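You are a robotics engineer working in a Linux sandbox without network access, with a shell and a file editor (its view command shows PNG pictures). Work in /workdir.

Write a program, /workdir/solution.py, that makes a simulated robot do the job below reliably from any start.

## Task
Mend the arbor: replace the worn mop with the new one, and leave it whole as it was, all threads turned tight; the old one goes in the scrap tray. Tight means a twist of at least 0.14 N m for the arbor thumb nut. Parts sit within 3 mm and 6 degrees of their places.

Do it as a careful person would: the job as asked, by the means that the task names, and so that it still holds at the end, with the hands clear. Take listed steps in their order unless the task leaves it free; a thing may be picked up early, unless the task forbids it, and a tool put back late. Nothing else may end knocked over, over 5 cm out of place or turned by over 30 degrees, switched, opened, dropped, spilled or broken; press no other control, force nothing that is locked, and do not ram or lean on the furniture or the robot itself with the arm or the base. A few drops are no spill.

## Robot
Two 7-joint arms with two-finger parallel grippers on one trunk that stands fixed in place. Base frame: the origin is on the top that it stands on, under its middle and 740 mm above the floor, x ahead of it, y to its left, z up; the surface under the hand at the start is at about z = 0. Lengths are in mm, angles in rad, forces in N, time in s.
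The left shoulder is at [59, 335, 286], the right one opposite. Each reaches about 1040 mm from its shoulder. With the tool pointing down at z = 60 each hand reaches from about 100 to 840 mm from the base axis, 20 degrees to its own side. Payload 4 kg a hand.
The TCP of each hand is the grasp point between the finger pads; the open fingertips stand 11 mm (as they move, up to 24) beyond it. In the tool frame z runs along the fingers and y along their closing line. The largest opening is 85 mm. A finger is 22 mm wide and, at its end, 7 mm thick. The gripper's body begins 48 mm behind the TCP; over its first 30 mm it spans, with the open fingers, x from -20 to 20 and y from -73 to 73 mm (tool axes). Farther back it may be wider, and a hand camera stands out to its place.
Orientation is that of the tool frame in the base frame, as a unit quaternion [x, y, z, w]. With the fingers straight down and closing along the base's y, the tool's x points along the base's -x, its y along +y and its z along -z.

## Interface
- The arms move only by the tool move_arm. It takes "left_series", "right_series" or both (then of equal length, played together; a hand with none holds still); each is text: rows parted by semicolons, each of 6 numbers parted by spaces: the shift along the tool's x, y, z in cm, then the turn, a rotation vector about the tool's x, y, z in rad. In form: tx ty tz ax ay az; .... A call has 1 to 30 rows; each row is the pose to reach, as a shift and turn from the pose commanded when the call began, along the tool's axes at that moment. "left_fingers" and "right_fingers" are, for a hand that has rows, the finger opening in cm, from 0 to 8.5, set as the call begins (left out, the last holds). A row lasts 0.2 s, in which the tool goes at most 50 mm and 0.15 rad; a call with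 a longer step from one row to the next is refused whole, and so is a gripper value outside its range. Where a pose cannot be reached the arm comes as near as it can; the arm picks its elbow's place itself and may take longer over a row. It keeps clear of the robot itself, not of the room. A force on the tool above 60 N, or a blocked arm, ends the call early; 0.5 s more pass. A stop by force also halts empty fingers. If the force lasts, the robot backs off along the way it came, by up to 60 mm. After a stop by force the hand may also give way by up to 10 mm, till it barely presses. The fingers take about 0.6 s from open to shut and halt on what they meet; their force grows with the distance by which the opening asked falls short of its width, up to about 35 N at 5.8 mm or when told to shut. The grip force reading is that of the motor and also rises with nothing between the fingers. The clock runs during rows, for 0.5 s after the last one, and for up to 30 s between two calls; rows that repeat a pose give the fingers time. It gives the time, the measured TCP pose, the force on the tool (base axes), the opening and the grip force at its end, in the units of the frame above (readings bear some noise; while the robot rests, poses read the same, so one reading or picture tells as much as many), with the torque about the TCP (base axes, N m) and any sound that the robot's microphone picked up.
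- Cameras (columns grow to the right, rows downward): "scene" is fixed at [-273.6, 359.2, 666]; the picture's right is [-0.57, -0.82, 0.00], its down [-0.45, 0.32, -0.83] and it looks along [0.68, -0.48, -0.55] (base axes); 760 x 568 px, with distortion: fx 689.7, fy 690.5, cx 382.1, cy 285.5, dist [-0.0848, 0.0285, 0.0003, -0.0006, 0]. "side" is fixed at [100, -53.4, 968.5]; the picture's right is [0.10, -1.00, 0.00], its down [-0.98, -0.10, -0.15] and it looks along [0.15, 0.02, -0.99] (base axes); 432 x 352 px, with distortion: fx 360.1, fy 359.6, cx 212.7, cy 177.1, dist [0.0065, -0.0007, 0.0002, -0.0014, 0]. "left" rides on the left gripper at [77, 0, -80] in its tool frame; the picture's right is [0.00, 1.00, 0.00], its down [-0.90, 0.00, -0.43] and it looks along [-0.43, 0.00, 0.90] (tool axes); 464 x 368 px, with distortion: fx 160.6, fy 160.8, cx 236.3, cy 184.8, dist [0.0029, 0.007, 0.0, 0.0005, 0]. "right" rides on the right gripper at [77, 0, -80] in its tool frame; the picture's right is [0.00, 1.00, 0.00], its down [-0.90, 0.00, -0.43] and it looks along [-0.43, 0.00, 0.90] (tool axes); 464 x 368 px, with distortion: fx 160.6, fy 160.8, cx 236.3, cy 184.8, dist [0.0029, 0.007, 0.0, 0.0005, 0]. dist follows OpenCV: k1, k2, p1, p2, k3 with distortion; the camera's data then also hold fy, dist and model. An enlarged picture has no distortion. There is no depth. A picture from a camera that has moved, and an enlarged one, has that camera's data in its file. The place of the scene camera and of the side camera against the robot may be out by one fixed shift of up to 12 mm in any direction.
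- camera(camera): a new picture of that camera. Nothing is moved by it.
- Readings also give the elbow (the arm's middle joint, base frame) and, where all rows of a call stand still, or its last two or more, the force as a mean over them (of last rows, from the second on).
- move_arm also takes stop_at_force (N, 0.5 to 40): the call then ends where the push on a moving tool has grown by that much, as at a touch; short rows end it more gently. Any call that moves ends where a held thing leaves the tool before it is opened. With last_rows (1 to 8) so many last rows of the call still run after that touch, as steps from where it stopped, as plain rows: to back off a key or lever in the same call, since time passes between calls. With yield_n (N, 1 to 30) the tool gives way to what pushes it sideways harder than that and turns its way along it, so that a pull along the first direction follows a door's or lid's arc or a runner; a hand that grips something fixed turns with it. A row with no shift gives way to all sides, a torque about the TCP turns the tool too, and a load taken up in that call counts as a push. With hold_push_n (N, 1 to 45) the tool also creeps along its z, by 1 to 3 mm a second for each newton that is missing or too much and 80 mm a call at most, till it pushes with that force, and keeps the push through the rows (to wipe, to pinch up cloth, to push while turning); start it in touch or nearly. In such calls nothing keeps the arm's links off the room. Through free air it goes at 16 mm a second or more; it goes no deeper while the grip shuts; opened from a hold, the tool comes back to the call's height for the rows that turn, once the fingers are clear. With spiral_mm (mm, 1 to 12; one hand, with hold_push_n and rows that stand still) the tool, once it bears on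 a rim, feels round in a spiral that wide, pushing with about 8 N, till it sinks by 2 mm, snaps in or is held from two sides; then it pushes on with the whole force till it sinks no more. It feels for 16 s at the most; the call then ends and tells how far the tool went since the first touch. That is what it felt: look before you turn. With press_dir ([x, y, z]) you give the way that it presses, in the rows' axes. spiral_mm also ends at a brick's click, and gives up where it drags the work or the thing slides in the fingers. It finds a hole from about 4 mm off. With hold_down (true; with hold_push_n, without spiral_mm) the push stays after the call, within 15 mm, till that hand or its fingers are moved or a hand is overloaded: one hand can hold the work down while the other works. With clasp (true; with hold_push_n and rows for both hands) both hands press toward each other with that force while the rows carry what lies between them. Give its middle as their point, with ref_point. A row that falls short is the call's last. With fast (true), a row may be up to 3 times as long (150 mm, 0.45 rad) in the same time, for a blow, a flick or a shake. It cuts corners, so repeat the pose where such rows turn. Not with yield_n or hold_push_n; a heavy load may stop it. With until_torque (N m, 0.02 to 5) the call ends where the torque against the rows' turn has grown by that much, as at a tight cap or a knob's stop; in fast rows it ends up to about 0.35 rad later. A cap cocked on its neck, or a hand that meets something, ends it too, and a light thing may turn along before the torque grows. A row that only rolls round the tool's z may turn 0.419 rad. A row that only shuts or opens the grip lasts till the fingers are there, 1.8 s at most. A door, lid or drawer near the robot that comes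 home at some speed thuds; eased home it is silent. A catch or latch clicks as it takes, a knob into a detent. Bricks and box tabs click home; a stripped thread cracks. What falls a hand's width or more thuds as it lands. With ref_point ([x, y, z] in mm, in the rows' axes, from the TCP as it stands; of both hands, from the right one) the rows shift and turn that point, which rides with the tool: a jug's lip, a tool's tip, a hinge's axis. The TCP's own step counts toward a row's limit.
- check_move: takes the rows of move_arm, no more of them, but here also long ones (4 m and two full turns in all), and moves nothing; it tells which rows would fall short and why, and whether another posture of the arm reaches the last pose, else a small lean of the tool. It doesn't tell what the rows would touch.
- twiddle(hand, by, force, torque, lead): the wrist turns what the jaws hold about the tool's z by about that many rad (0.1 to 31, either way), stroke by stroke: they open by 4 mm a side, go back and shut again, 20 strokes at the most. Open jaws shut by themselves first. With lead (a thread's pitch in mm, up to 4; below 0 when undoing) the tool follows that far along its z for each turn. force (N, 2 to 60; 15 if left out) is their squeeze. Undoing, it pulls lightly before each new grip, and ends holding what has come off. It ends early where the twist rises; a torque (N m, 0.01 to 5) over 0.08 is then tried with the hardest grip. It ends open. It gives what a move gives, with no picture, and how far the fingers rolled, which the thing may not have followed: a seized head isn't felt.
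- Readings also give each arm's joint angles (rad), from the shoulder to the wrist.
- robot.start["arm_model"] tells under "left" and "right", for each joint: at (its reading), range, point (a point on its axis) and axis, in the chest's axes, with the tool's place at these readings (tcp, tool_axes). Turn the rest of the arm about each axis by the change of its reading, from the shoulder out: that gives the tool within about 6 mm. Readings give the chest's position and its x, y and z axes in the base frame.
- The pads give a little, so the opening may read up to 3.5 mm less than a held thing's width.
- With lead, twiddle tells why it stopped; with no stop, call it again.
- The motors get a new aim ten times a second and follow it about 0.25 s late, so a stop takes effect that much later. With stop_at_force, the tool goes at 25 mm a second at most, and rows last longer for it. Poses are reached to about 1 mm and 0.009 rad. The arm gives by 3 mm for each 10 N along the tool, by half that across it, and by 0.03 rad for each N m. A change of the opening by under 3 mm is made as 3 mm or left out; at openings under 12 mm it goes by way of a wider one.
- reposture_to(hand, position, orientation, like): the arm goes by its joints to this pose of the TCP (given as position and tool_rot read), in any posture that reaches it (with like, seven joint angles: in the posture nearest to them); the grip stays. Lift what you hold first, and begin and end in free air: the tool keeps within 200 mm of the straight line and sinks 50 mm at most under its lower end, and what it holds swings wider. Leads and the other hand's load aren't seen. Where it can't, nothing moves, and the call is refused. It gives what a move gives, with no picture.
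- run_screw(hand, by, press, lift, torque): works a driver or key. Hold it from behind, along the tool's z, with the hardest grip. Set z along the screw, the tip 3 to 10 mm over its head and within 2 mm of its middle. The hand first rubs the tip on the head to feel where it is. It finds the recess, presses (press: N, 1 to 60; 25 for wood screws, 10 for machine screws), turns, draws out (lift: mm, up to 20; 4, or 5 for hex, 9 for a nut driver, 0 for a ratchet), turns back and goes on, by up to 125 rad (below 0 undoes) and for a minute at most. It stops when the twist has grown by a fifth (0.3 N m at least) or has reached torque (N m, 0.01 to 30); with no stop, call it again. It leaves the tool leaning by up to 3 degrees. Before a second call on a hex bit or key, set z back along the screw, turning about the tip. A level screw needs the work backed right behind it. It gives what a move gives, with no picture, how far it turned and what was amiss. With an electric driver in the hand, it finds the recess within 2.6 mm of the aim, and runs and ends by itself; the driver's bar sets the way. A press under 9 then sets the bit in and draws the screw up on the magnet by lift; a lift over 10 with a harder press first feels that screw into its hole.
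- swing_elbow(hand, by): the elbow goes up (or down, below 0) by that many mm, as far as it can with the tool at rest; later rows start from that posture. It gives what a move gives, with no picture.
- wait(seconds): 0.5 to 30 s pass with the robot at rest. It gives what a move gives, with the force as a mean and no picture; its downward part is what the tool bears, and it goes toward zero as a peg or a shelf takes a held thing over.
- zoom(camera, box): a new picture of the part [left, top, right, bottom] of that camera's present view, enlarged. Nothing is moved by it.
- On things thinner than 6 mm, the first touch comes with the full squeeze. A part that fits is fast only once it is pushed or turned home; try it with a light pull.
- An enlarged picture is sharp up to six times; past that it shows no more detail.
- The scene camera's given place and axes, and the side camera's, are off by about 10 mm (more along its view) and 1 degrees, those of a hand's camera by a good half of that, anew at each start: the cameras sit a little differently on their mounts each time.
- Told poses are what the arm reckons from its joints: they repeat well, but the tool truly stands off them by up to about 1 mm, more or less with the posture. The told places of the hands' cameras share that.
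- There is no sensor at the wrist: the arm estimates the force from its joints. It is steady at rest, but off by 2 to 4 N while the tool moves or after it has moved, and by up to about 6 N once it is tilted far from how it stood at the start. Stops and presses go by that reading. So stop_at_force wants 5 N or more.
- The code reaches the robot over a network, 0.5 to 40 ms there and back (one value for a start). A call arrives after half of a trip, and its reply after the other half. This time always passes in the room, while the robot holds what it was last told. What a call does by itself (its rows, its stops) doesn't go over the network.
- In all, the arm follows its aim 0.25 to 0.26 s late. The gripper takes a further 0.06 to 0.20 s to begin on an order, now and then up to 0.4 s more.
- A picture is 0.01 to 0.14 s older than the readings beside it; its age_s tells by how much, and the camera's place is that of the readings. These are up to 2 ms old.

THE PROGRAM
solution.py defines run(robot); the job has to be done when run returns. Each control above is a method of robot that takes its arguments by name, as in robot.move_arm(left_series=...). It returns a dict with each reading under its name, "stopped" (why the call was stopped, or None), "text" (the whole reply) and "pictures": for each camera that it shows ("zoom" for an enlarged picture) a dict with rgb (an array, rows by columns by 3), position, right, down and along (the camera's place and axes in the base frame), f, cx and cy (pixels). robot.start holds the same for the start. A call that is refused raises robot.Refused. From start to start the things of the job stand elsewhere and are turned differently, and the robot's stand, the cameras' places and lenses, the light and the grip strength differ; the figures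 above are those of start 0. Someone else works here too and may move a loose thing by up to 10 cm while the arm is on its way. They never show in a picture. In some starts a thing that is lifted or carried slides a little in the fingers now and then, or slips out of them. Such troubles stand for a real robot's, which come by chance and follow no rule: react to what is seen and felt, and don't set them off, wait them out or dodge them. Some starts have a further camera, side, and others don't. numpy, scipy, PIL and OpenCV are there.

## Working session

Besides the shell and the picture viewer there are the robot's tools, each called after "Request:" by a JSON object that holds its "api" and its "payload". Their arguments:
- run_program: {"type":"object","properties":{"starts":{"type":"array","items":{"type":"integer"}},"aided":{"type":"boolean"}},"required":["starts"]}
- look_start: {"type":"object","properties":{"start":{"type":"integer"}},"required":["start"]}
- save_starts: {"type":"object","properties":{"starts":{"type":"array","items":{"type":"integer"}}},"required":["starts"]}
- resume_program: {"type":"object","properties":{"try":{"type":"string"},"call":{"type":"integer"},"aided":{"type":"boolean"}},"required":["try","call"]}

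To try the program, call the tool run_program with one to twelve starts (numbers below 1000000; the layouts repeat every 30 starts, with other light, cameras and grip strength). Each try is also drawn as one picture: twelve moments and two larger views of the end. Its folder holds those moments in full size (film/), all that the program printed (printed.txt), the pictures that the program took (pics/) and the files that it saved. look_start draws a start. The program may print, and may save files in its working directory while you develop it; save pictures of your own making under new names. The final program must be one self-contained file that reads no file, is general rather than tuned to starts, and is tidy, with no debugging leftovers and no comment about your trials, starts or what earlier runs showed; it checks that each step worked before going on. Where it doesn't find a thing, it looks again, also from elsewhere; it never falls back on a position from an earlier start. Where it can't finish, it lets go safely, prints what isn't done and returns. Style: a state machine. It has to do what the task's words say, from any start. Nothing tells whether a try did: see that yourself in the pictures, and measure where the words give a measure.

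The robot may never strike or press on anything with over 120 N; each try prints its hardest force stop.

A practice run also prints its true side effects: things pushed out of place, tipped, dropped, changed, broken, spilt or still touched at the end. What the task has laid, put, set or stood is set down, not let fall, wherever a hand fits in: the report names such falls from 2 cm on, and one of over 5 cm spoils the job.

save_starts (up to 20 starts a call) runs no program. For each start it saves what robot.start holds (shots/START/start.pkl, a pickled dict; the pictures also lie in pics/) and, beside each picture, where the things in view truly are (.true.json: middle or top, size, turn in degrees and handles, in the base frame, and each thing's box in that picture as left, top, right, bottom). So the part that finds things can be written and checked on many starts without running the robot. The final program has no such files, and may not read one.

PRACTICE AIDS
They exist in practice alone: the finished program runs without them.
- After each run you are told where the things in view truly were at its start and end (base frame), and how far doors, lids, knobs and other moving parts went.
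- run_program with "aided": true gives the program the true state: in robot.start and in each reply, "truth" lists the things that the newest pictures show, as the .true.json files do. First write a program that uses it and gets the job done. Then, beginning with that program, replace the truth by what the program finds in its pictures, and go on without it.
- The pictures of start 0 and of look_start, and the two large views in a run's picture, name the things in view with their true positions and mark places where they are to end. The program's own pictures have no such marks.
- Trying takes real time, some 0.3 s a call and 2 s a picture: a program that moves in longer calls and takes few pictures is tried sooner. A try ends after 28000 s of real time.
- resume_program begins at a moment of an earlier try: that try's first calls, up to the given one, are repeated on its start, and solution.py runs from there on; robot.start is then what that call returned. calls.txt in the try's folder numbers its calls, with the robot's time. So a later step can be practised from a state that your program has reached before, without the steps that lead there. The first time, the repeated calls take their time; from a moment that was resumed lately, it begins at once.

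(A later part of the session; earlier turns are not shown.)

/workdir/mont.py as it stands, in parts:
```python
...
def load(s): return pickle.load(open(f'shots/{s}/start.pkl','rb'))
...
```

Request:
{"api": "run_program", "payload": {"starts": [0,3,4,5], "aided": true}}

```text
start 0: the program ran to its end; ended at 34 s after 29 calls; force stops 0; side effects: none; picture: runs/010_start0/film.png
truly, at the start (base frame, mm): polishing arbor middle [203.0, 10.0, 70.0], turned -67.0 degrees; felt wheel middle [203.0, 10.0, 72.0], turned -67.0 degrees; new mop middle [380.0, 181.0, 13.0], turned 161.0 degrees; arbor flange middle [203.0, 10.0, 108.0], turned -67.0 degrees; arbor collar middle [203.0, 10.0, 120.0], turned -67.0 degrees; arbor thumb nut middle [203.0, 10.0, 136.0], turned -67.0 degrees; worn mop middle [203.0, 10.0, 97.0], turned -67.0 degrees; scrap top [319.0, -165.0, 4.0], turned -95.0 degrees; arbor leaflet middle [589.0, 73.0, 133.0], turned -82.0 degrees; mop peg board middle [283.0, 264.0, 10.0], turned -88.0 degrees; scrap tray middle [319.0, -165.0, 14.0], turned -95.0 degrees
truly, at the end (base frame, mm): polishing arbor middle [203.0, 10.0, 70.0], turned -67.0 degrees; felt wheel middle [203.0, 10.0, 72.0], turned -67.0 degrees; new mop middle [380.0, 181.0, 13.0], turned 161.0 degrees; arbor flange middle [203.0, 10.0, 108.0], turned -67.0 degrees; arbor collar middle [203.0, 10.0, 120.0], turned -67.0 degrees; arbor thumb nut middle [203.0, 10.0, 136.0], turned -67.0 degrees; worn mop middle [203.0, 10.0, 97.0], turned -67.0 degrees; scrap top [319.0, -165.0, 4.0], turned -95.0 degrees; mop peg board middle [283.0, 264.0, 10.0], turned -88.0 degrees; arbor leaflet middle [589.0, 73.0, 133.0], turned -82.0 degrees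; scrap tray middle [319.0, -165.0, 14.0], turned -95.0 degrees; duster middle [318.0, 550.0, 23.0], its own corners [[354.0, 573.0, 1.0], [297.0, 632.0, 1.0], [340.0, 638.0, 28.0], [269.0, 469.0, 1.0]], 18% lying open
 400.1]
  #3 picture 0 [0, 0, 464, 230] (374, 464)
  #4 picture 1 [0, 0, 260, 215] (374, 464)
  #5 picture 2 [204, 0, 464, 215] (374, 464)
  #6 t7.2  {'left_fingers': 7.0} [202.9, 10.5, 252.9] yaw -0.0 lean 0.3 F [0.4, 0.3, 0.1] Mz -0.02 gap 70.4 0.0 j7 1.717   
  #7 picture 3 [181, 132, 290, 218] (374, 464)
  #8 t8.4  {'left_fingers': 7.0} [202.8, -60.5, 202.5] yaw -0.0 lean 0.1 F [0.2, -0.3, -0.4] Mz -0.05 gap 70.4 0.1 j7 1.518   
  #9 picture 4 [266, 161, 349, 228] (374, 464)
  #10 t9.8  {'left_fingers': 7.0} [273.4, 10.4, 203.5] yaw -0.0 lean 0.4 F [-0.6, 1.5, 0.3] Mz -0.05 gap 70.4 0.1 j7 1.773   
  #11 picture 5 [186, 77, 287, 158] (374, 464)
  #12 t11.1  {'left_fingers': 7.0} [202.8, 79.8, 202.9] yaw -0.0 lean 0.2 F [-1.5, 0.0, 0.0] Mz -0.04 gap 70.4 0.0 j7 1.855   
  #13 picture 6 [125, 161, 208, 227] (374, 464)
  #14 t12.3  {'left_fingers': 7.0} [202.9, 9.7, 187.6] yaw -0.0 lean 0.3 F [0.1, 0.2, 0.3] Mz -0.03 gap 70.4 0.1 j7 1.595   
  #15 picture 7 [195, 169, 279, 236] (374, 464)
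  #16 t14.3   [203.3, 9.9, 188.2] yaw 95.2 lean 0.1 F [-1.5, 0.2, -0.1] Mz -0.07 gap 70.4 0.0 j7 0.454   
  #17 picture 8 [195, 169, 278, 235] (374, 464)
  #18 t16.2   [202.8, 9.1, 187.8] yaw -169.9 lean 0.3 F [0.4, 1.1, 0.5] Mz -0.2 gap 70.4 0.0 j7 -0.457   
  #19 picture 9 [193, 169, 277, 235] (374, 464)
  #20 t18.9   [203.2, 9.2, 188.2] yaw -74.9 lean 0.1 F [-1.7, -0.1, -0.3] Mz -0.12 gap 70.4 0.0 j7 -2.065   
  #21 picture 10 [194, 168, 278, 234] (374, 464)
[2.15, 0.742, 1.627, 2.019, -0.778, 1.281, -2.065] [-87.9, 82.1, 592.1]
  #22 t19.9   [203.2, 9.6, 187.9] yaw -66.2 lean 0.3 F [0.0, -0.3, 0.3] Mz -0.04 gap 70.4 0.1 j7 -2.231   
[2.15, 0.73, 1.613, 2.019, -0.768, 1.269, -2.231] [-86.1, 84.9, 594.9]
  #23 t25.1   [203.3, 9.1, 188.1] yaw -41.3 lean 0.1 F [-2.2, -0.1, 0.4] Mz -0.02 gap 70.4 0.0 j7 1.658   
[0.25, 0.951, -1.684, 1.962, 0.955, 1.433, 1.658] [392.1, 259.1, 535.1]
  #24 t27.6   [380.3, 179.7, 200.0] yaw 0.1 lean 0.1 F [-0.7, -0.2, -0.7] Mz -0.04 gap 70.4 0.1 j7 1.637   
  #25 t29.6   [380.4, 180.8, 100.6] yaw 0.1 lean 0.2 F [2.3, 0.3, -0.2] Mz -0.06 gap 70.4 0.0 j7 1.513   
  #26 picture 11 [165, 126, 308, 239] (374, 464)
  #27 t32.8   [380.1, 180.7, 75.2] yaw 85.9 lean 0.5 F [0.4, -0.1, 0.7] Mz -0.05 gap 70.4 0.0 j7 0.115   
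  #28 picture 12 [173, 143, 299, 243] (374, 464)
[-0.344, 0.939, -1.267, 2.103, 1.103, 1.044, 0.115] [373.0, 452.0, 539.0]
  #29 t34.0   [379.5, 180.8, 199.8] yaw 86.2 lean 0.4 F [-0.9, -2.1, 0.8] Mz -0.05 gap 70.4 0.0 j7 0.309

start 3: the program ran to its end; ended at 36 s after 29 calls; force stops 0; side effects: none; picture: runs/010_start3/film.png
truly, at the start (base frame, mm): polishing arbor middle [178.0, 76.0, 70.0], turned -104.0 degrees; felt wheel middle [178.0, 76.0, 72.0], turned -104.0 degrees; new mop middle [248.0, 250.0, 17.0], turned 50.0 degrees; arbor flange middle [178.0, 76.0, 108.0], turned -104.0 degrees; arbor collar middle [178.0, 76.0, 120.0], turned -104.0 degrees; arbor thumb nut middle [178.0, 76.0, 136.0], turned -104.0 degrees; worn mop middle [178.0, 76.0, 97.0], turned -104.0 degrees; scrap top [261.0, -92.0, 4.0], turned -82.0 degrees; arbor leaflet middle [533.0, 51.0, 133.0], turned -88.0 degrees; scrap tray middle [261.0, -92.0, 14.0], turned -82.0 degrees; mop peg board middle [240.0, 310.0, 10.0], turned -90.0 degrees
truly, at the end (base frame, mm): polishing arbor middle [178.0, 76.0, 70.0], turned -104.0 degrees; felt wheel middle [178.0, 76.0, 72.0], turned -104.0 degrees; new mop middle [248.0, 250.0, 17.0], turned 50.0 degrees; arbor flange middle [178.0, 76.0, 108.0], turned -104.0 degrees; arbor collar middle [178.0, 76.0, 120.0], turned -104.0 degrees; arbor thumb nut middle [178.0, 76.0, 136.0], turned -104.0 degrees; worn mop middle [178.0, 76.0, 97.0], turned -104.0 degrees; scrap top [261.0, -92.0, 4.0], turned -82.0 degrees; mop peg board middle [240.0, 310.0, 10.0], turned -90.0 degrees; arbor leaflet middle [533.0, 51.0, 133.0], turned -88.0 degrees; scrap tray middle [261.0, -92.0, 14.0], turned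 -82.0 degrees; duster middle [268.0, 600.0, 23.0], its own corners [[304.0, 623.0, 1.0], [247.0, 682.0, 1.0], [290.0, 688.0, 28.0], [219.0, 519.0, 1.0]], 18% lying open; rawhide mallet middle [507.0, -602.0, 19.0], turned -78.0 degrees
464)
  #6 t8.7  {'left_fingers': 7.0} [177.6, 76.4, 252.7] yaw 0.2 lean 0.1 F [0.7, -0.5, 1.0] Mz 0.24 gap 70.6 0.0 j7 1.721   
  #7 picture 3 [181, 132, 291, 219] (374, 464)
  #8 t11.3  {'left_fingers': 7.0} [178.0, 5.4, 202.7] yaw 0.1 lean 0.1 F [-1.2, 1.1, 1.6] Mz 0.2 gap 70.6 0.1 j7 2.225   
  #9 picture 4 [266, 161, 349, 227] (374, 464)
  #10 t12.7  {'left_fingers': 7.0} [247.8, 76.0, 203.3] yaw 0.1 lean 0.1 F [-1.7, 0.2, 0.5] Mz 0.11 gap 70.6 0.0 j7 2.47   
  #11 picture 5 [186, 78, 287, 158] (374, 464)
  #12 t14.1  {'left_fingers': 7.0} [177.9, 146.3, 203.0] yaw -0.2 lean 0.1 F [0.9, -0.1, 0.9] Mz 0.14 gap 70.6 0.1 j7 1.986   
  #13 picture 6 [124, 162, 207, 228] (374, 464)
  #14 t15.2  {'left_fingers': 7.0} [178.4, 75.5, 187.9] yaw -0.2 lean 0.2 F [-0.4, 1.4, 0.9] Mz 0.18 gap 70.6 0.0 j7 2.182   
  #15 picture 7 [195, 169, 279, 235] (374, 464)
  #16 t17.2   [177.9, 75.2, 188.3] yaw 95.1 lean 0.2 F [-1.1, 0.7, 1.0] Mz 0.07 gap 70.6 0.2 j7 1.07   
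  #17 picture 8 [195, 170, 278, 236] (374, 464)
  #18 t19.4   [178.0, 75.9, 188.3] yaw -170.0 lean 0.2 F [-0.7, 0.3, 0.8] Mz 0.12 gap 70.6 0.1 j7 -0.197   
  #19 picture 9 [194, 169, 278, 235] (374, 464)
  #20 t22.1   [178.3, 75.5, 188.3] yaw -75.2 lean 0.3 F [0.5, 1.2, 0.4] Mz 0.06 gap 70.6 0.0 j7 -1.866   
  #21 picture 10 [194, 168, 278, 234] (374, 464)
[2.279, 0.785, 1.894, 2.215, -0.764, 1.319, -1.866] [-126.0, 92.0, 579.0]
  #22 t23.1   [178.2, 75.5, 188.2] yaw -65.5 lean 0.1 F [-0.4, 1.1, -0.3] Mz 0.1 gap 70.6 0.1 j7 -2.044   
[2.283, 0.777, 1.887, 2.213, -0.761, 1.312, -2.044] [-125.1, 94.0, 581.0]
  #23 t28.4   [178.2, 75.4, 188.3] yaw -40.7 lean 0.2 F [0.6, 0.7, -0.4] Mz 0.18 gap 70.6 0.1 j7 2.012   
[0.035, 0.49, -1.478, 2.159, 0.59, 1.018, 2.012] [252.9, 334.0, 660.2]
  #24 t30.2   [247.7, 250.0, 200.1] yaw 0.7 lean 0.3 F [-3.1, -0.3, 0.6] Mz 0.11 gap 70.6 0.1 j7 1.92   
  #25 t31.6   [248.0, 250.2, 99.9] yaw 0.7 lean 0.1 F [-0.9, -0.1, 0.9] Mz 0.22 gap 70.6 0.0 j7 1.67   
  #26 picture 11 [163, 126, 309, 242] (374, 464)
  #27 t34.5   [249.9, 248.4, 84.0] yaw 58.2 lean 0.3 F [-0.7, 0.8, 1.1] Mz 0.27 gap 70.6 0.1 j7 0.297  ['left hand out of reach, approached as far as the arm can: row 9 (row 9: joint 4 at its end (1 is at the shoulder); short by 4.0 mm and 0.122 rad)'] 
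  #28 picture 12 [177, 143, 299, 240] (374, 464)
[-0.545, 0.852, -1.504, 2.534, 1.147, 0.963, 0.297] [321.3, 502.1, 567.9]
  #29 t35.7   [248.2, 249.9, 200.3] yaw 58.3 lean 0.3 F [-0.9, 0.6, 0.3] Mz 0.04 gap 70.6 0.0 j7 0.613

start 4: the program ran to its end; ended at 41 s after 31 calls; force stops 0; side effects: none; picture: runs/010_start4/film.png
truly, at the start (base frame, mm): polishing arbor middle [220.0, 61.0, 70.0], turned -91.0 degrees; felt wheel middle [220.0, 61.0, 72.0], turned -91.0 degrees; new mop middle [298.0, 247.0, 17.0], turned 78.0 degrees; arbor flange middle [220.0, 61.0, 108.0], turned -91.0 degrees; arbor collar middle [220.0, 61.0, 120.0], turned -91.0 degrees; arbor thumb nut middle [220.0, 61.0, 136.0], turned -91.0 degrees; worn mop middle [220.0, 61.0, 97.0], turned -91.0 degrees; scrap top [267.0, -143.0, 4.0], turned -99.0 degrees; arbor leaflet middle [533.0, 63.0, 133.0], turned -101.0 degrees; scrap tray middle [267.0, -143.0, 14.0], turned -99.0 degrees; copper wire spool middle [625.0, 675.0, 24.0], turned 90.0 degrees; duster middle [268.0, 600.0, 23.0], its own corners [[304.0, 623.0, 1.0], [247.0, 682.0, 1.0], [290.0, 688.0, 28.0], [219.0, 519.0, 1.0]], 18% lying open; mop peg board middle [240.0, 310.0, 10.0], turned -90.0 degrees; brass wire spool middle [610.0, 760.0, 24.0], turned 90.0 degrees
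truly, at the end (base frame, mm): polishing arbor middle [220.0, 61.0, 70.0], turned -91.0 degrees; felt wheel middle [220.0, 61.0, 72.0], turned -91.0 degrees; new mop middle [298.0, 247.0, 17.0], turned 78.0 degrees; arbor flange middle [220.0, 61.0, 108.0], turned -91.0 degrees; arbor collar middle [220.0, 61.0, 120.0], turned -91.0 degrees; arbor thumb nut middle [220.0, 61.0, 136.0], turned -91.0 degrees; worn mop middle [220.0, 61.0, 97.0], turned -91.0 degrees; scrap top [267.0, -143.0, 4.0], turned -99.0 degrees; mop peg board middle [240.0, 310.0, 10.0], turned -90.0 degrees; arbor leaflet middle [533.0, 63.0, 133.0], turned -101.0 degrees; duster middle [268.0, 600.0, 23.0], its own corners [[304.0, 623.0, 1.0], [247.0, 682.0, 1.0], [290.0, 688.0, 28.0], [219.0, 519.0, 1.0]], 18% lying open; scrap tray middle [267.0, -143.0, 14.0], turned -99.0 degrees; rawhide mallet middle [507.0, -602.0, 19.0], turned -78.0 degrees
 399.7]
  #5 picture 0 [0, 0, 464, 230] (374, 464)
  #6 picture 1 [0, 0, 260, 215] (374, 464)
  #7 picture 2 [204, 0, 464, 215] (374, 464)
  #8 t16.5  {'left_fingers': 7.0} [220.0, 60.7, 253.0] yaw -0.2 lean 0.2 F [2.1, 0.7, 0.0] Mz 0.0 gap 70.6 0.0 j7 2.063   
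  #9 picture 3 [182, 132, 291, 218] (374, 464)
  #10 t17.6  {'left_fingers': 7.0} [219.7, -8.9, 202.6] yaw -0.2 lean 0.2 F [1.1, 0.0, 0.5] Mz 0.04 gap 70.6 0.1 j7 1.859   
  #11 picture 4 [265, 161, 348, 227] (374, 464)
  #12 t18.9  {'left_fingers': 7.0} [289.7, 61.7, 203.1] yaw 0.2 lean 0.3 F [0.1, -0.5, -0.2] Mz -0.07 gap 70.6 0.0 j7 2.175   
  #13 picture 5 [185, 78, 287, 159] (374, 464)
  #14 t20.2  {'left_fingers': 7.0} [220.1, 130.9, 202.6] yaw 0.2 lean 0.2 F [0.1, -2.8, 0.3] Mz -0.01 gap 70.6 0.0 j7 2.239   
  #15 picture 6 [124, 161, 208, 227] (374, 464)
  #16 t21.4  {'left_fingers': 7.0} [219.6, 60.7, 188.3] yaw -0.2 lean 0.1 F [0.0, 0.5, 0.3] Mz 0.08 gap 70.6 0.1 j7 1.995   
  #17 picture 7 [195, 169, 278, 235] (374, 464)
  #18 t23.5   [219.6, 61.7, 188.0] yaw 95.1 lean 0.3 F [-0.6, -1.4, 0.4] Mz -0.03 gap 70.6 0.0 j7 0.67   
  #19 picture 8 [194, 168, 278, 234] (374, 464)
  #20 t25.4   [220.1, 60.8, 188.3] yaw -170.0 lean 0.3 F [-1.0, -0.1, 0.7] Mz -0.31 gap 70.6 0.1 j7 -0.463   
  #21 picture 9 [194, 169, 278, 235] (374, 464)
  #22 t27.8   [219.7, 60.8, 188.0] yaw -75.0 lean 0.2 F [0.8, -1.9, 0.5] Mz -0.17 gap 70.6 0.1 j7 -1.892   
  #23 picture 10 [195, 169, 279, 235] (374, 464)
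[2.124, 0.719, 1.731, 2.126, -0.75, 1.258, -1.892] [-77.0, 83.1, 598.2]
  #24 t28.8   [219.7, 61.0, 187.8] yaw -59.4 lean 0.3 F [0.5, -0.6, -1.7] Mz 0.03 gap 70.6 0.0 j7 -2.149   
[2.121, 0.738, 1.747, 2.126, -0.763, 1.278, -2.149] [-78.9, 78.0, 593.0]
  #25 t34.0   [220.1, 61.2, 188.1] yaw -34.9 lean 0.1 F [0.2, -1.7, -0.5] Mz -0.17 gap 70.6 0.0 j7 1.707   
[0.044, 0.819, -1.66, 2.07, 0.855, 1.299, 1.707] [363.3, 328.9, 577.9]
  #26 t35.8   [298.0, 247.4, 200.0] yaw 4.8 lean 0.3 F [-0.6, -0.9, -0.9] Mz 0.14 gap 70.6 0.1 j7 1.595   
  #27 t37.1   [297.3, 247.3, 100.2] yaw 4.8 lean 0.2 F [0.2, 0.0, 0.2] Mz 0.01 gap 70.6 0.1 j7 1.398   
  #28 picture 11 [163, 127, 309, 242] (374, 464)
  #29 t40.2   [297.9, 247.6, 74.9] yaw 90.8 lean 0.2 F [-0.6, 0.6, 1.9] Mz 0.05 gap 70.6 0.0 j7 0.045   
  #30 picture 12 [172, 144, 301, 246] (374, 464)
[-0.489, 0.686, -1.168, 2.421, 1.068, 0.73, 0.045] [287.0, 461.0, 615.0]
  #31 t41.3   [298.3, 247.0, 200.0] yaw 90.6 lean 0.2 F [0.5, -0.3, -0.9] Mz -0.03 gap 70.6 0.0 j7 0.417

start 5: the program ran to its end; ended at 34 s after 29 calls; force stops 0; side effects: none; picture: runs/010_start5/film.png
truly, at the start (base frame, mm): polishing arbor middle [264.0, 17.0, 70.0], turned -78.0 degrees; felt wheel middle [264.0, 17.0, 72.0], turned -78.0 degrees; new mop middle [423.0, 179.0, 7.0], turned 38.0 degrees; arbor flange middle [264.0, 17.0, 108.0], turned -78.0 degrees; arbor collar middle [264.0, 17.0, 120.0], turned -78.0 degrees; arbor thumb nut middle [264.0, 17.0, 136.0], turned -78.0 degrees; worn mop middle [264.0, 17.0, 97.0], turned -78.0 degrees; scrap top [310.0, -150.0, 4.0], turned -90.0 degrees; arbor leaflet middle [612.0, 56.0, 133.0], turned -91.0 degrees; scrap tray middle [310.0, -150.0, 14.0], turned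 -90.0 degrees; mop peg board middle [241.0, 297.0, 10.0], turned -100.0 degrees
truly, at the end (base frame, mm): polishing arbor middle [264.0, 17.0, 70.0], turned -78.0 degrees; felt wheel middle [264.0, 17.0, 72.0], turned -78.0 degrees; new mop middle [423.0, 179.0, 7.0], turned 38.0 degrees; arbor flange middle [264.0, 17.0, 108.0], turned -78.0 degrees; arbor collar middle [264.0, 17.0, 120.0], turned -78.0 degrees; arbor thumb nut middle [264.0, 17.0, 136.0], turned -78.0 degrees; worn mop middle [264.0, 17.0, 97.0], turned -78.0 degrees; scrap top [310.0, -150.0, 4.0], turned -90.0 degrees; arbor leaflet middle [612.0, 56.0, 133.0], turned -91.0 degrees; mop peg board middle [241.0, 297.0, 10.0], turned -100.0 degrees; scrap tray middle [310.0, -150.0, 14.0], turned -90.0 degrees; duster middle [318.0, 550.0, 23.0], its own corners [[354.0, 573.0, 1.0], [297.0, 632.0, 1.0], [340.0, 638.0, 28.0], [269.0, 469.0, 1.0]], 18% lying open
1.532  ['left hand out of reach, approached as far as the arm can: row 1 (row 1: joint 1 at its end (1 is at the shoulder); short by 18.0 mm and 0.0 rad)'] 
  #11 picture 5 [194, 119, 271, 180] (374, 464)
  #12 t10.7  {'left_fingers': 7.0} [263.6, 88.4, 203.2] yaw -0.0 lean 0.1 F [-0.9, 0.8, -1.5] Mz -0.01 gap 70.3 0.0 j7 1.44   
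  #13 picture 6 [123, 161, 206, 227] (374, 464)
  #14 t11.7  {'left_fingers': 7.0} [264.2, 51.7, 194.9] yaw -0.0 lean 0.1 F [-0.5, 1.1, -1.5] Mz 0.12 gap 70.3 0.0 j7 1.368  ['left hand out of reach, approached as far as the arm can: row 2 (row 2: joint 1 at its end (1 is at the shoulder); short by 35.0 mm and 0.0 rad)'] 
  #15 picture 7 [158, 165, 241, 231] (374, 464)
  #16 t14.1   [264.5, 50.9, 195.5] yaw 95.2 lean 0.0 F [-1.9, 1.5, -1.4] Mz 0.07 gap 70.3 0.0 j7 -0.222   
  #17 picture 8 [196, 129, 285, 199] (374, 464)
  #18 t16.6   [264.5, 50.9, 195.4] yaw -169.8 lean 0.2 F [-0.5, 1.4, -2.1] Mz 0.11 gap 70.3 0.0 j7 -1.88   
  #19 picture 9 [230, 172, 311, 236] (374, 464)
  #20 t18.5   [264.3, 52.0, 195.9] yaw -97.2 lean 0.3 F [-0.7, 1.0, -2.8] Mz 0.04 gap 70.3 0.0 j7 -3.06  ['left hand out of reach, approached as far as the arm can: row 4 (row 4: joint 1, 7 at its end (1 is at the shoulder); short by 1.0 mm and 0.052 rad)'] 
  #21 picture 10 [201, 196, 279, 257] (374, 464)
[3.06, -0.569, 1.737, 2.025, 0.639, 1.1, -3.06] [282.1, 334.9, 644.1]
  #22 t19.3   [264.8, 53.7, 197.1] yaw -93.8 lean 0.3 F [-0.5, 1.2, -2.3] Mz -0.01 gap 70.3 0.0 j7 -3.065  ['left hand out of reach, approached as far as the arm can: row 1 (row 1: joint 1, 7 at its end (1 is at the shoulder); short by 1.0 mm and 0.244 rad)'] 
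[3.061, -0.527, 1.78, 2.028, 0.595, 1.072, -3.065] [265.9, 333.0, 652.9]
  #23 t25.7   [264.7, 53.4, 196.0] yaw -68.8 lean 0.6 F [-1.0, 1.9, -0.1] Mz 0.27 gap 70.3 0.1 j7 2.429   
[3.06, -0.86, 1.449, 2.026, 0.873, 1.356, 2.429] [375.1, 345.0, 564.7]
  #24 t27.4   [468.3, 60.8, 201.5] yaw -34.7 lean 0.4 F [-1.0, 0.6, -2.0] Mz 0.1 gap 70.3 0.2 j7 2.419   
  #25 t28.7   [467.3, 59.9, 100.9] yaw -34.8 lean 0.4 F [-0.7, 1.4, -0.9] Mz 0.07 gap 70.3 0.0 j7 2.321   
  #26 picture 11 [198, 0, 437, 189] (374, 464)
  #27 t32.6   [423.2, 179.5, 75.0] yaw 88.1 lean 0.6 F [-1.0, 1.2, -2.2] Mz 0.07 gap 70.3 0.1 j7 0.464   
  #28 picture 12 [176, 142, 297, 239] (374, 464)
[2.864, -0.737, 2.231, 2.033, 0.833, 0.789, 0.464] [332.1, 391.1, 601.1]
  #29 t33.8   [423.7, 179.4, 200.3] yaw 87.9 lean 0.6 F [-0.4, 0.6, -0.5] Mz -0.04 gap 70.3 0.1 j7 0.684
```

```bash
cd /workdir; python3 - <<'E'
import json,glob,pickle,numpy as np
np.set_printoptions(precision=2,suppress=True,linewidth=200,legacy='1.25')
for s in range(30):
    th={}
    for f in glob.glob(f'shots/{s}/pics/*.true.json'):
        for t in json.load(open(f))['things']: th[t['name']]=t
    d=pickle.load(open(f'shots/{s}/start.pkl','rb'))
    L=np.array([59,335]);Rr=np.array([59,-335])
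    g=lambda n:np.array(th[n]['centre'][:2])
    print(s,'mop',g('new mop'),th['new mop']['centre'][2],th['new mop']['tilt'],'L%.0f R%.0f'%(np.linalg.norm(g('new mop')-L),np.linalg.norm(g('new mop')-Rr)),'tray',g('scrap tray'),'R%.0f'%np.linalg.norm(g('scrap tray')-Rr),'arbor',g('polishing arbor'),'L%.0f R%.0f'%(np.linalg.norm(g('polishing arbor')-L),np.linalg.norm(g('polishing arbor')-Rr)), d['right_joint angles'])
print(d['arm_model']['right']); print(d['arm_model']['left'])
E
```

```text
0 mop [380. 181.] 13.0 14 L356 R608 tray [ 319. -165.] R311 arbor [203.  10.] L355 R374 [-0.316, 0.276, -0.916, 1.461, 0.218, 1.513, 2.548]
1 mop [348. 184.] 7.0 0 L326 R594 tray [ 264. -138.] R284 arbor [329.  33.] L405 R456 [0.305, 0.18, -0.421, 1.414, 0.073, 1.562, 2.419]
2 mop [349. 147.] 16.0 20 L346 R563 tray [ 316. -221.] R281 arbor [199. -67.] L426 R302 [-0.949, 0.661, -1.611, 1.679, 0.661, 1.508, 2.421]
3 mop [248. 250.] 17.0 0 L207 R615 tray [261. -92.] R316 arbor [178.  76.] L285 R428 [0.716, 0.307, -0.063, 1.429, 0.019, 1.405, 2.363]
4 mop [298. 247.] 17.0 0 L255 R629 tray [ 267. -143.] R283 arbor [220.  61.] L318 R427 [0.71, 0.304, -0.063, 1.445, 0.017, 1.395, 2.368]
5 mop [423. 179.] 7.0 0 L396 R630 tray [ 310. -150.] R312 arbor [264.  17.] L378 R407 [0.145, 0.382, -0.541, 1.443, 0.197, 1.37, 2.447]
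6 mop [335. 183.] 12.0 11 L315 R587 tray [ 265. -163.] R268 arbor [246.  -4.] L387 R380 [-0.543, 0.372, -1.264, 1.511, 0.354, 1.517, 2.423]
7 mop [330. 189.] 13.0 13 L308 R590 tray [ 270. -175.] R265 arbor [208.  18.] L350 R383 [-0.082, 0.298, -0.703, 1.428, 0.192, 1.485, 2.527]
8 mop [347. 138.] 17.0 0 L349 R554 tray [ 317. -270.] R266 arbor [367. -90.] L525 R394 [-0.853, 0.534, -1.461, 1.525, 0.527, 1.555, 2.545]
9 mop [340. 169.] 13.0 12 L326 R577 tray [ 264. -214.] R238 arbor [228. -32.] L404 R347 [2.124, -0.501, 1.281, 1.588, 0.48, 1.693, 2.321]
10 mop [304. 196.] 17.0 0 L282 R585 tray [ 319. -194.] R296 arbor [362. -22.] L468 R436 [-0.079, 0.311, -0.691, 1.511, 0.199, 1.393, 2.519]
11 mop [301. 250.] 17.0 0 L256 R633 tray [ 262. -248.] R221 arbor [316. -27.] L444 R401 [-0.183, 0.325, -0.798, 1.585, 0.237, 1.333, 2.496]
12 mop [253. 209.] 17.0 0 L231 R578 tray [ 263. -210.] R239 arbor [196. -45.] L404 R321 [-0.668, 0.365, -1.393, 1.463, 0.358, 1.609, 2.443]
13 mop [353. 116.] 17.0 0 L367 R538 tray [ 315. -206.] R287 arbor [233. -59.] L431 R326 [-1.018, 0.579, -1.627, 1.59, 0.579, 1.585, 2.527]
14 mop [342. 183.] 12.0 12 L321 R590 tray [ 268. -186.] R257 arbor [287. -32.] L432 R379 [-0.419, 0.548, -1.114, 1.396, 0.489, 1.491, 2.47]
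15 mop [361. 248.] 17.0 0 L314 R657 tray [ 313. -236.] R273 arbor [178. -46.] L399 R313 [-0.613, 0.349, -1.316, 1.461, 0.337, 1.588, 2.461]
16 mop [255. 242.] 17.0 0 L217 R609 tray [ 260. -100.] R309 arbor [214.  66.] L310 R430 [0.525, 0.225, -0.22, 1.401, 0.049, 1.522, 2.4]
17 mop [299. 331.] 17.0 0 L240 R708 tray [315. -89.] R355 arbor [192.  78.] L289 R434 [0.808, 0.361, -0.01, 1.159, 0.003, 1.62, 2.323]
18 mop [306. 219.] 17.0 0 L273 R607 tray [ 315. -172.] R303 arbor [374.  40.] L432 R490 [0.066, 0.314, -0.534, 1.497, 0.161, 1.374, 2.532]
19 mop [420. 169.] 7.0 0 L397 R620 tray [ 319. -157.] R315 arbor [299.  29.] L389 R436 [0.07, 0.339, -0.555, 1.508, 0.18, 1.347, 2.501]
20 mop [367. 204.] 15.0 18 L335 R621 tray [ 315. -184.] R297 arbor [242.   0.] L382 R382 [-0.602, 0.363, -1.314, 1.497, 0.351, 1.548, 2.436]
21 mop [416. 265.] 7.0 0 L364 R698 tray [ 312. -137.] R321 arbor [347.  73.] L389 R499 [0.681, 0.208, -0.009, 1.368, 0.002, 1.566, 2.452]
22 mop [393. 242.] 7.0 0 L347 R667 tray [ 318. -151.] R318 arbor [246.  17.] L369 R399 [0.175, 0.129, -0.496, 1.487, 0.061, 1.541, 2.473]
23 mop [410. 220.] 7.0 0 L369 R657 tray [ 313. -178.] R299 arbor [263.  10.] L384 R401 [-0.14, 0.312, -0.792, 1.403, 0.22, 1.517, 2.501]
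24 mop [247. 331.] 17.0 0 L188 R692 tray [262. -76.] R329 arbor [171. 115.] L247 R464 [0.915, 0.424, 0.075, 1.218, -0.03, 1.501, 2.299]
25 mop [372. 199.] 14.0 16 L341 R619 tray [ 310. -150.] R312 arbor [240.  -4.] L384 R377 [-0.009, 0.358, -0.709, 1.403, 0.23, 1.463, 2.449]
26 mop [331. 187.] 14.0 15 L310 R589 tray [ 260. -197.] R244 arbor [330. -33.] L457 R406 [-0.833, 0.393, -1.552, 1.536, 0.393, 1.595, 2.433]
27 mop [347. 141.] 17.0 0 L347 R556 tray [ 313. -259.] R265 arbor [269. -83.] L468 R328 [-1.082, 0.695, -1.716, 1.749, 0.689, 1.525, 2.426]
28 mop [405. 210.] 7.0 0 L368 R646 tray [ 315. -169.] R305 arbor [327.   9.] L422 R436 [-0.36, 0.497, -0.953, 1.44, 0.405, 1.408, 2.541]
29 mop [350. 210.] 17.0 0 L317 R618 tray [ 314. -189.] R294 arbor [371.  31.] L436 R481 [0.065, 0.295, -0.532, 1.398, 0.148, 1.491, 2.55]
{'at': [0.06458, 0.29426, -0.53302, 1.39783, 0.14905, 1.48964, 2.54905], 'range': [[-3.05433, 3.05433], [-2.19911, 2.19911], [-3.05433, 3.05433], [0.03491, 2.53073], [-3.05433, 3.05433], [-2.04204, 2.04204], [-3.05433, 3.05433]], 'point': [[60.0, -330.0, -128.3], [60.3, -335.4, 0.0], [121.7, -337.8, 201.4], [179.1, -328.6, 403.6], [348.2, -207.6, 387.6], [435.8, -148.6, 379.0], [435.7, -148.6, 211.5]], 'axis': [[0.0, 0.0, 1.0], [-0.0646, 0.9979, 0.0], [-0.2895, -0.0187, -0.957], [-0.5408, 0.8281, 0.1474], [-0.8278, -0.5551, 0.0815], [-0.557, 0.8305, -0.0006], [0.0, 0.0007, 1.0]], 'slides': [False, False, False, False, False, False, False], 'tcp': [435.7, -148.7, 69.5], 'tool_axes': [[-1.0, 0.0017, 0.0], [0.0017, 1.0, -0.0007], [0.0, -0.0007, -1.0]]}
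{'at': [-0.721, 0.58626, -1.36991, 1.58458, 0.5805, 1.4488, 2.45707], 'range': [[-3.05433, 3.05433], [-2.19911, 2.19911], [-3.05433, 3.05433], [0.03491, 2.53073], [-3.05433, 3.05433], [-2.04204, 2.04204], [-3.05433, 3.05433]], 'point': [[60.0, 330.0, -128.3], [56.5, 334.0, 0.0], [139.7, 415.7, 175.3], [224.0, 488.1, 354.0], [380.6, 352.1, 332.1], [461.6, 285.1, 319.2], [461.8, 285.4, 151.7]], 'axis': [[0.0, 0.0, -1.0], [-0.6601, 0.7511, 0.0], [0.4156, 0.3652, 0.833], [0.4814, 0.6888, -0.5421], [0.766, -0.6312, -0.1218], [0.6362, 0.7715, 0.0026], [0.0015, 0.0021, -1.0]], 'slides': [False, False, False, False, False, False, False], 'tcp': [462.0, 285.7, 9.7], 'tool_axes': [[-1.0, 0.0051, -0.0015], [0.0051, 1.0, 0.0021], [0.0015, 0.0021, -1.0]]}
```

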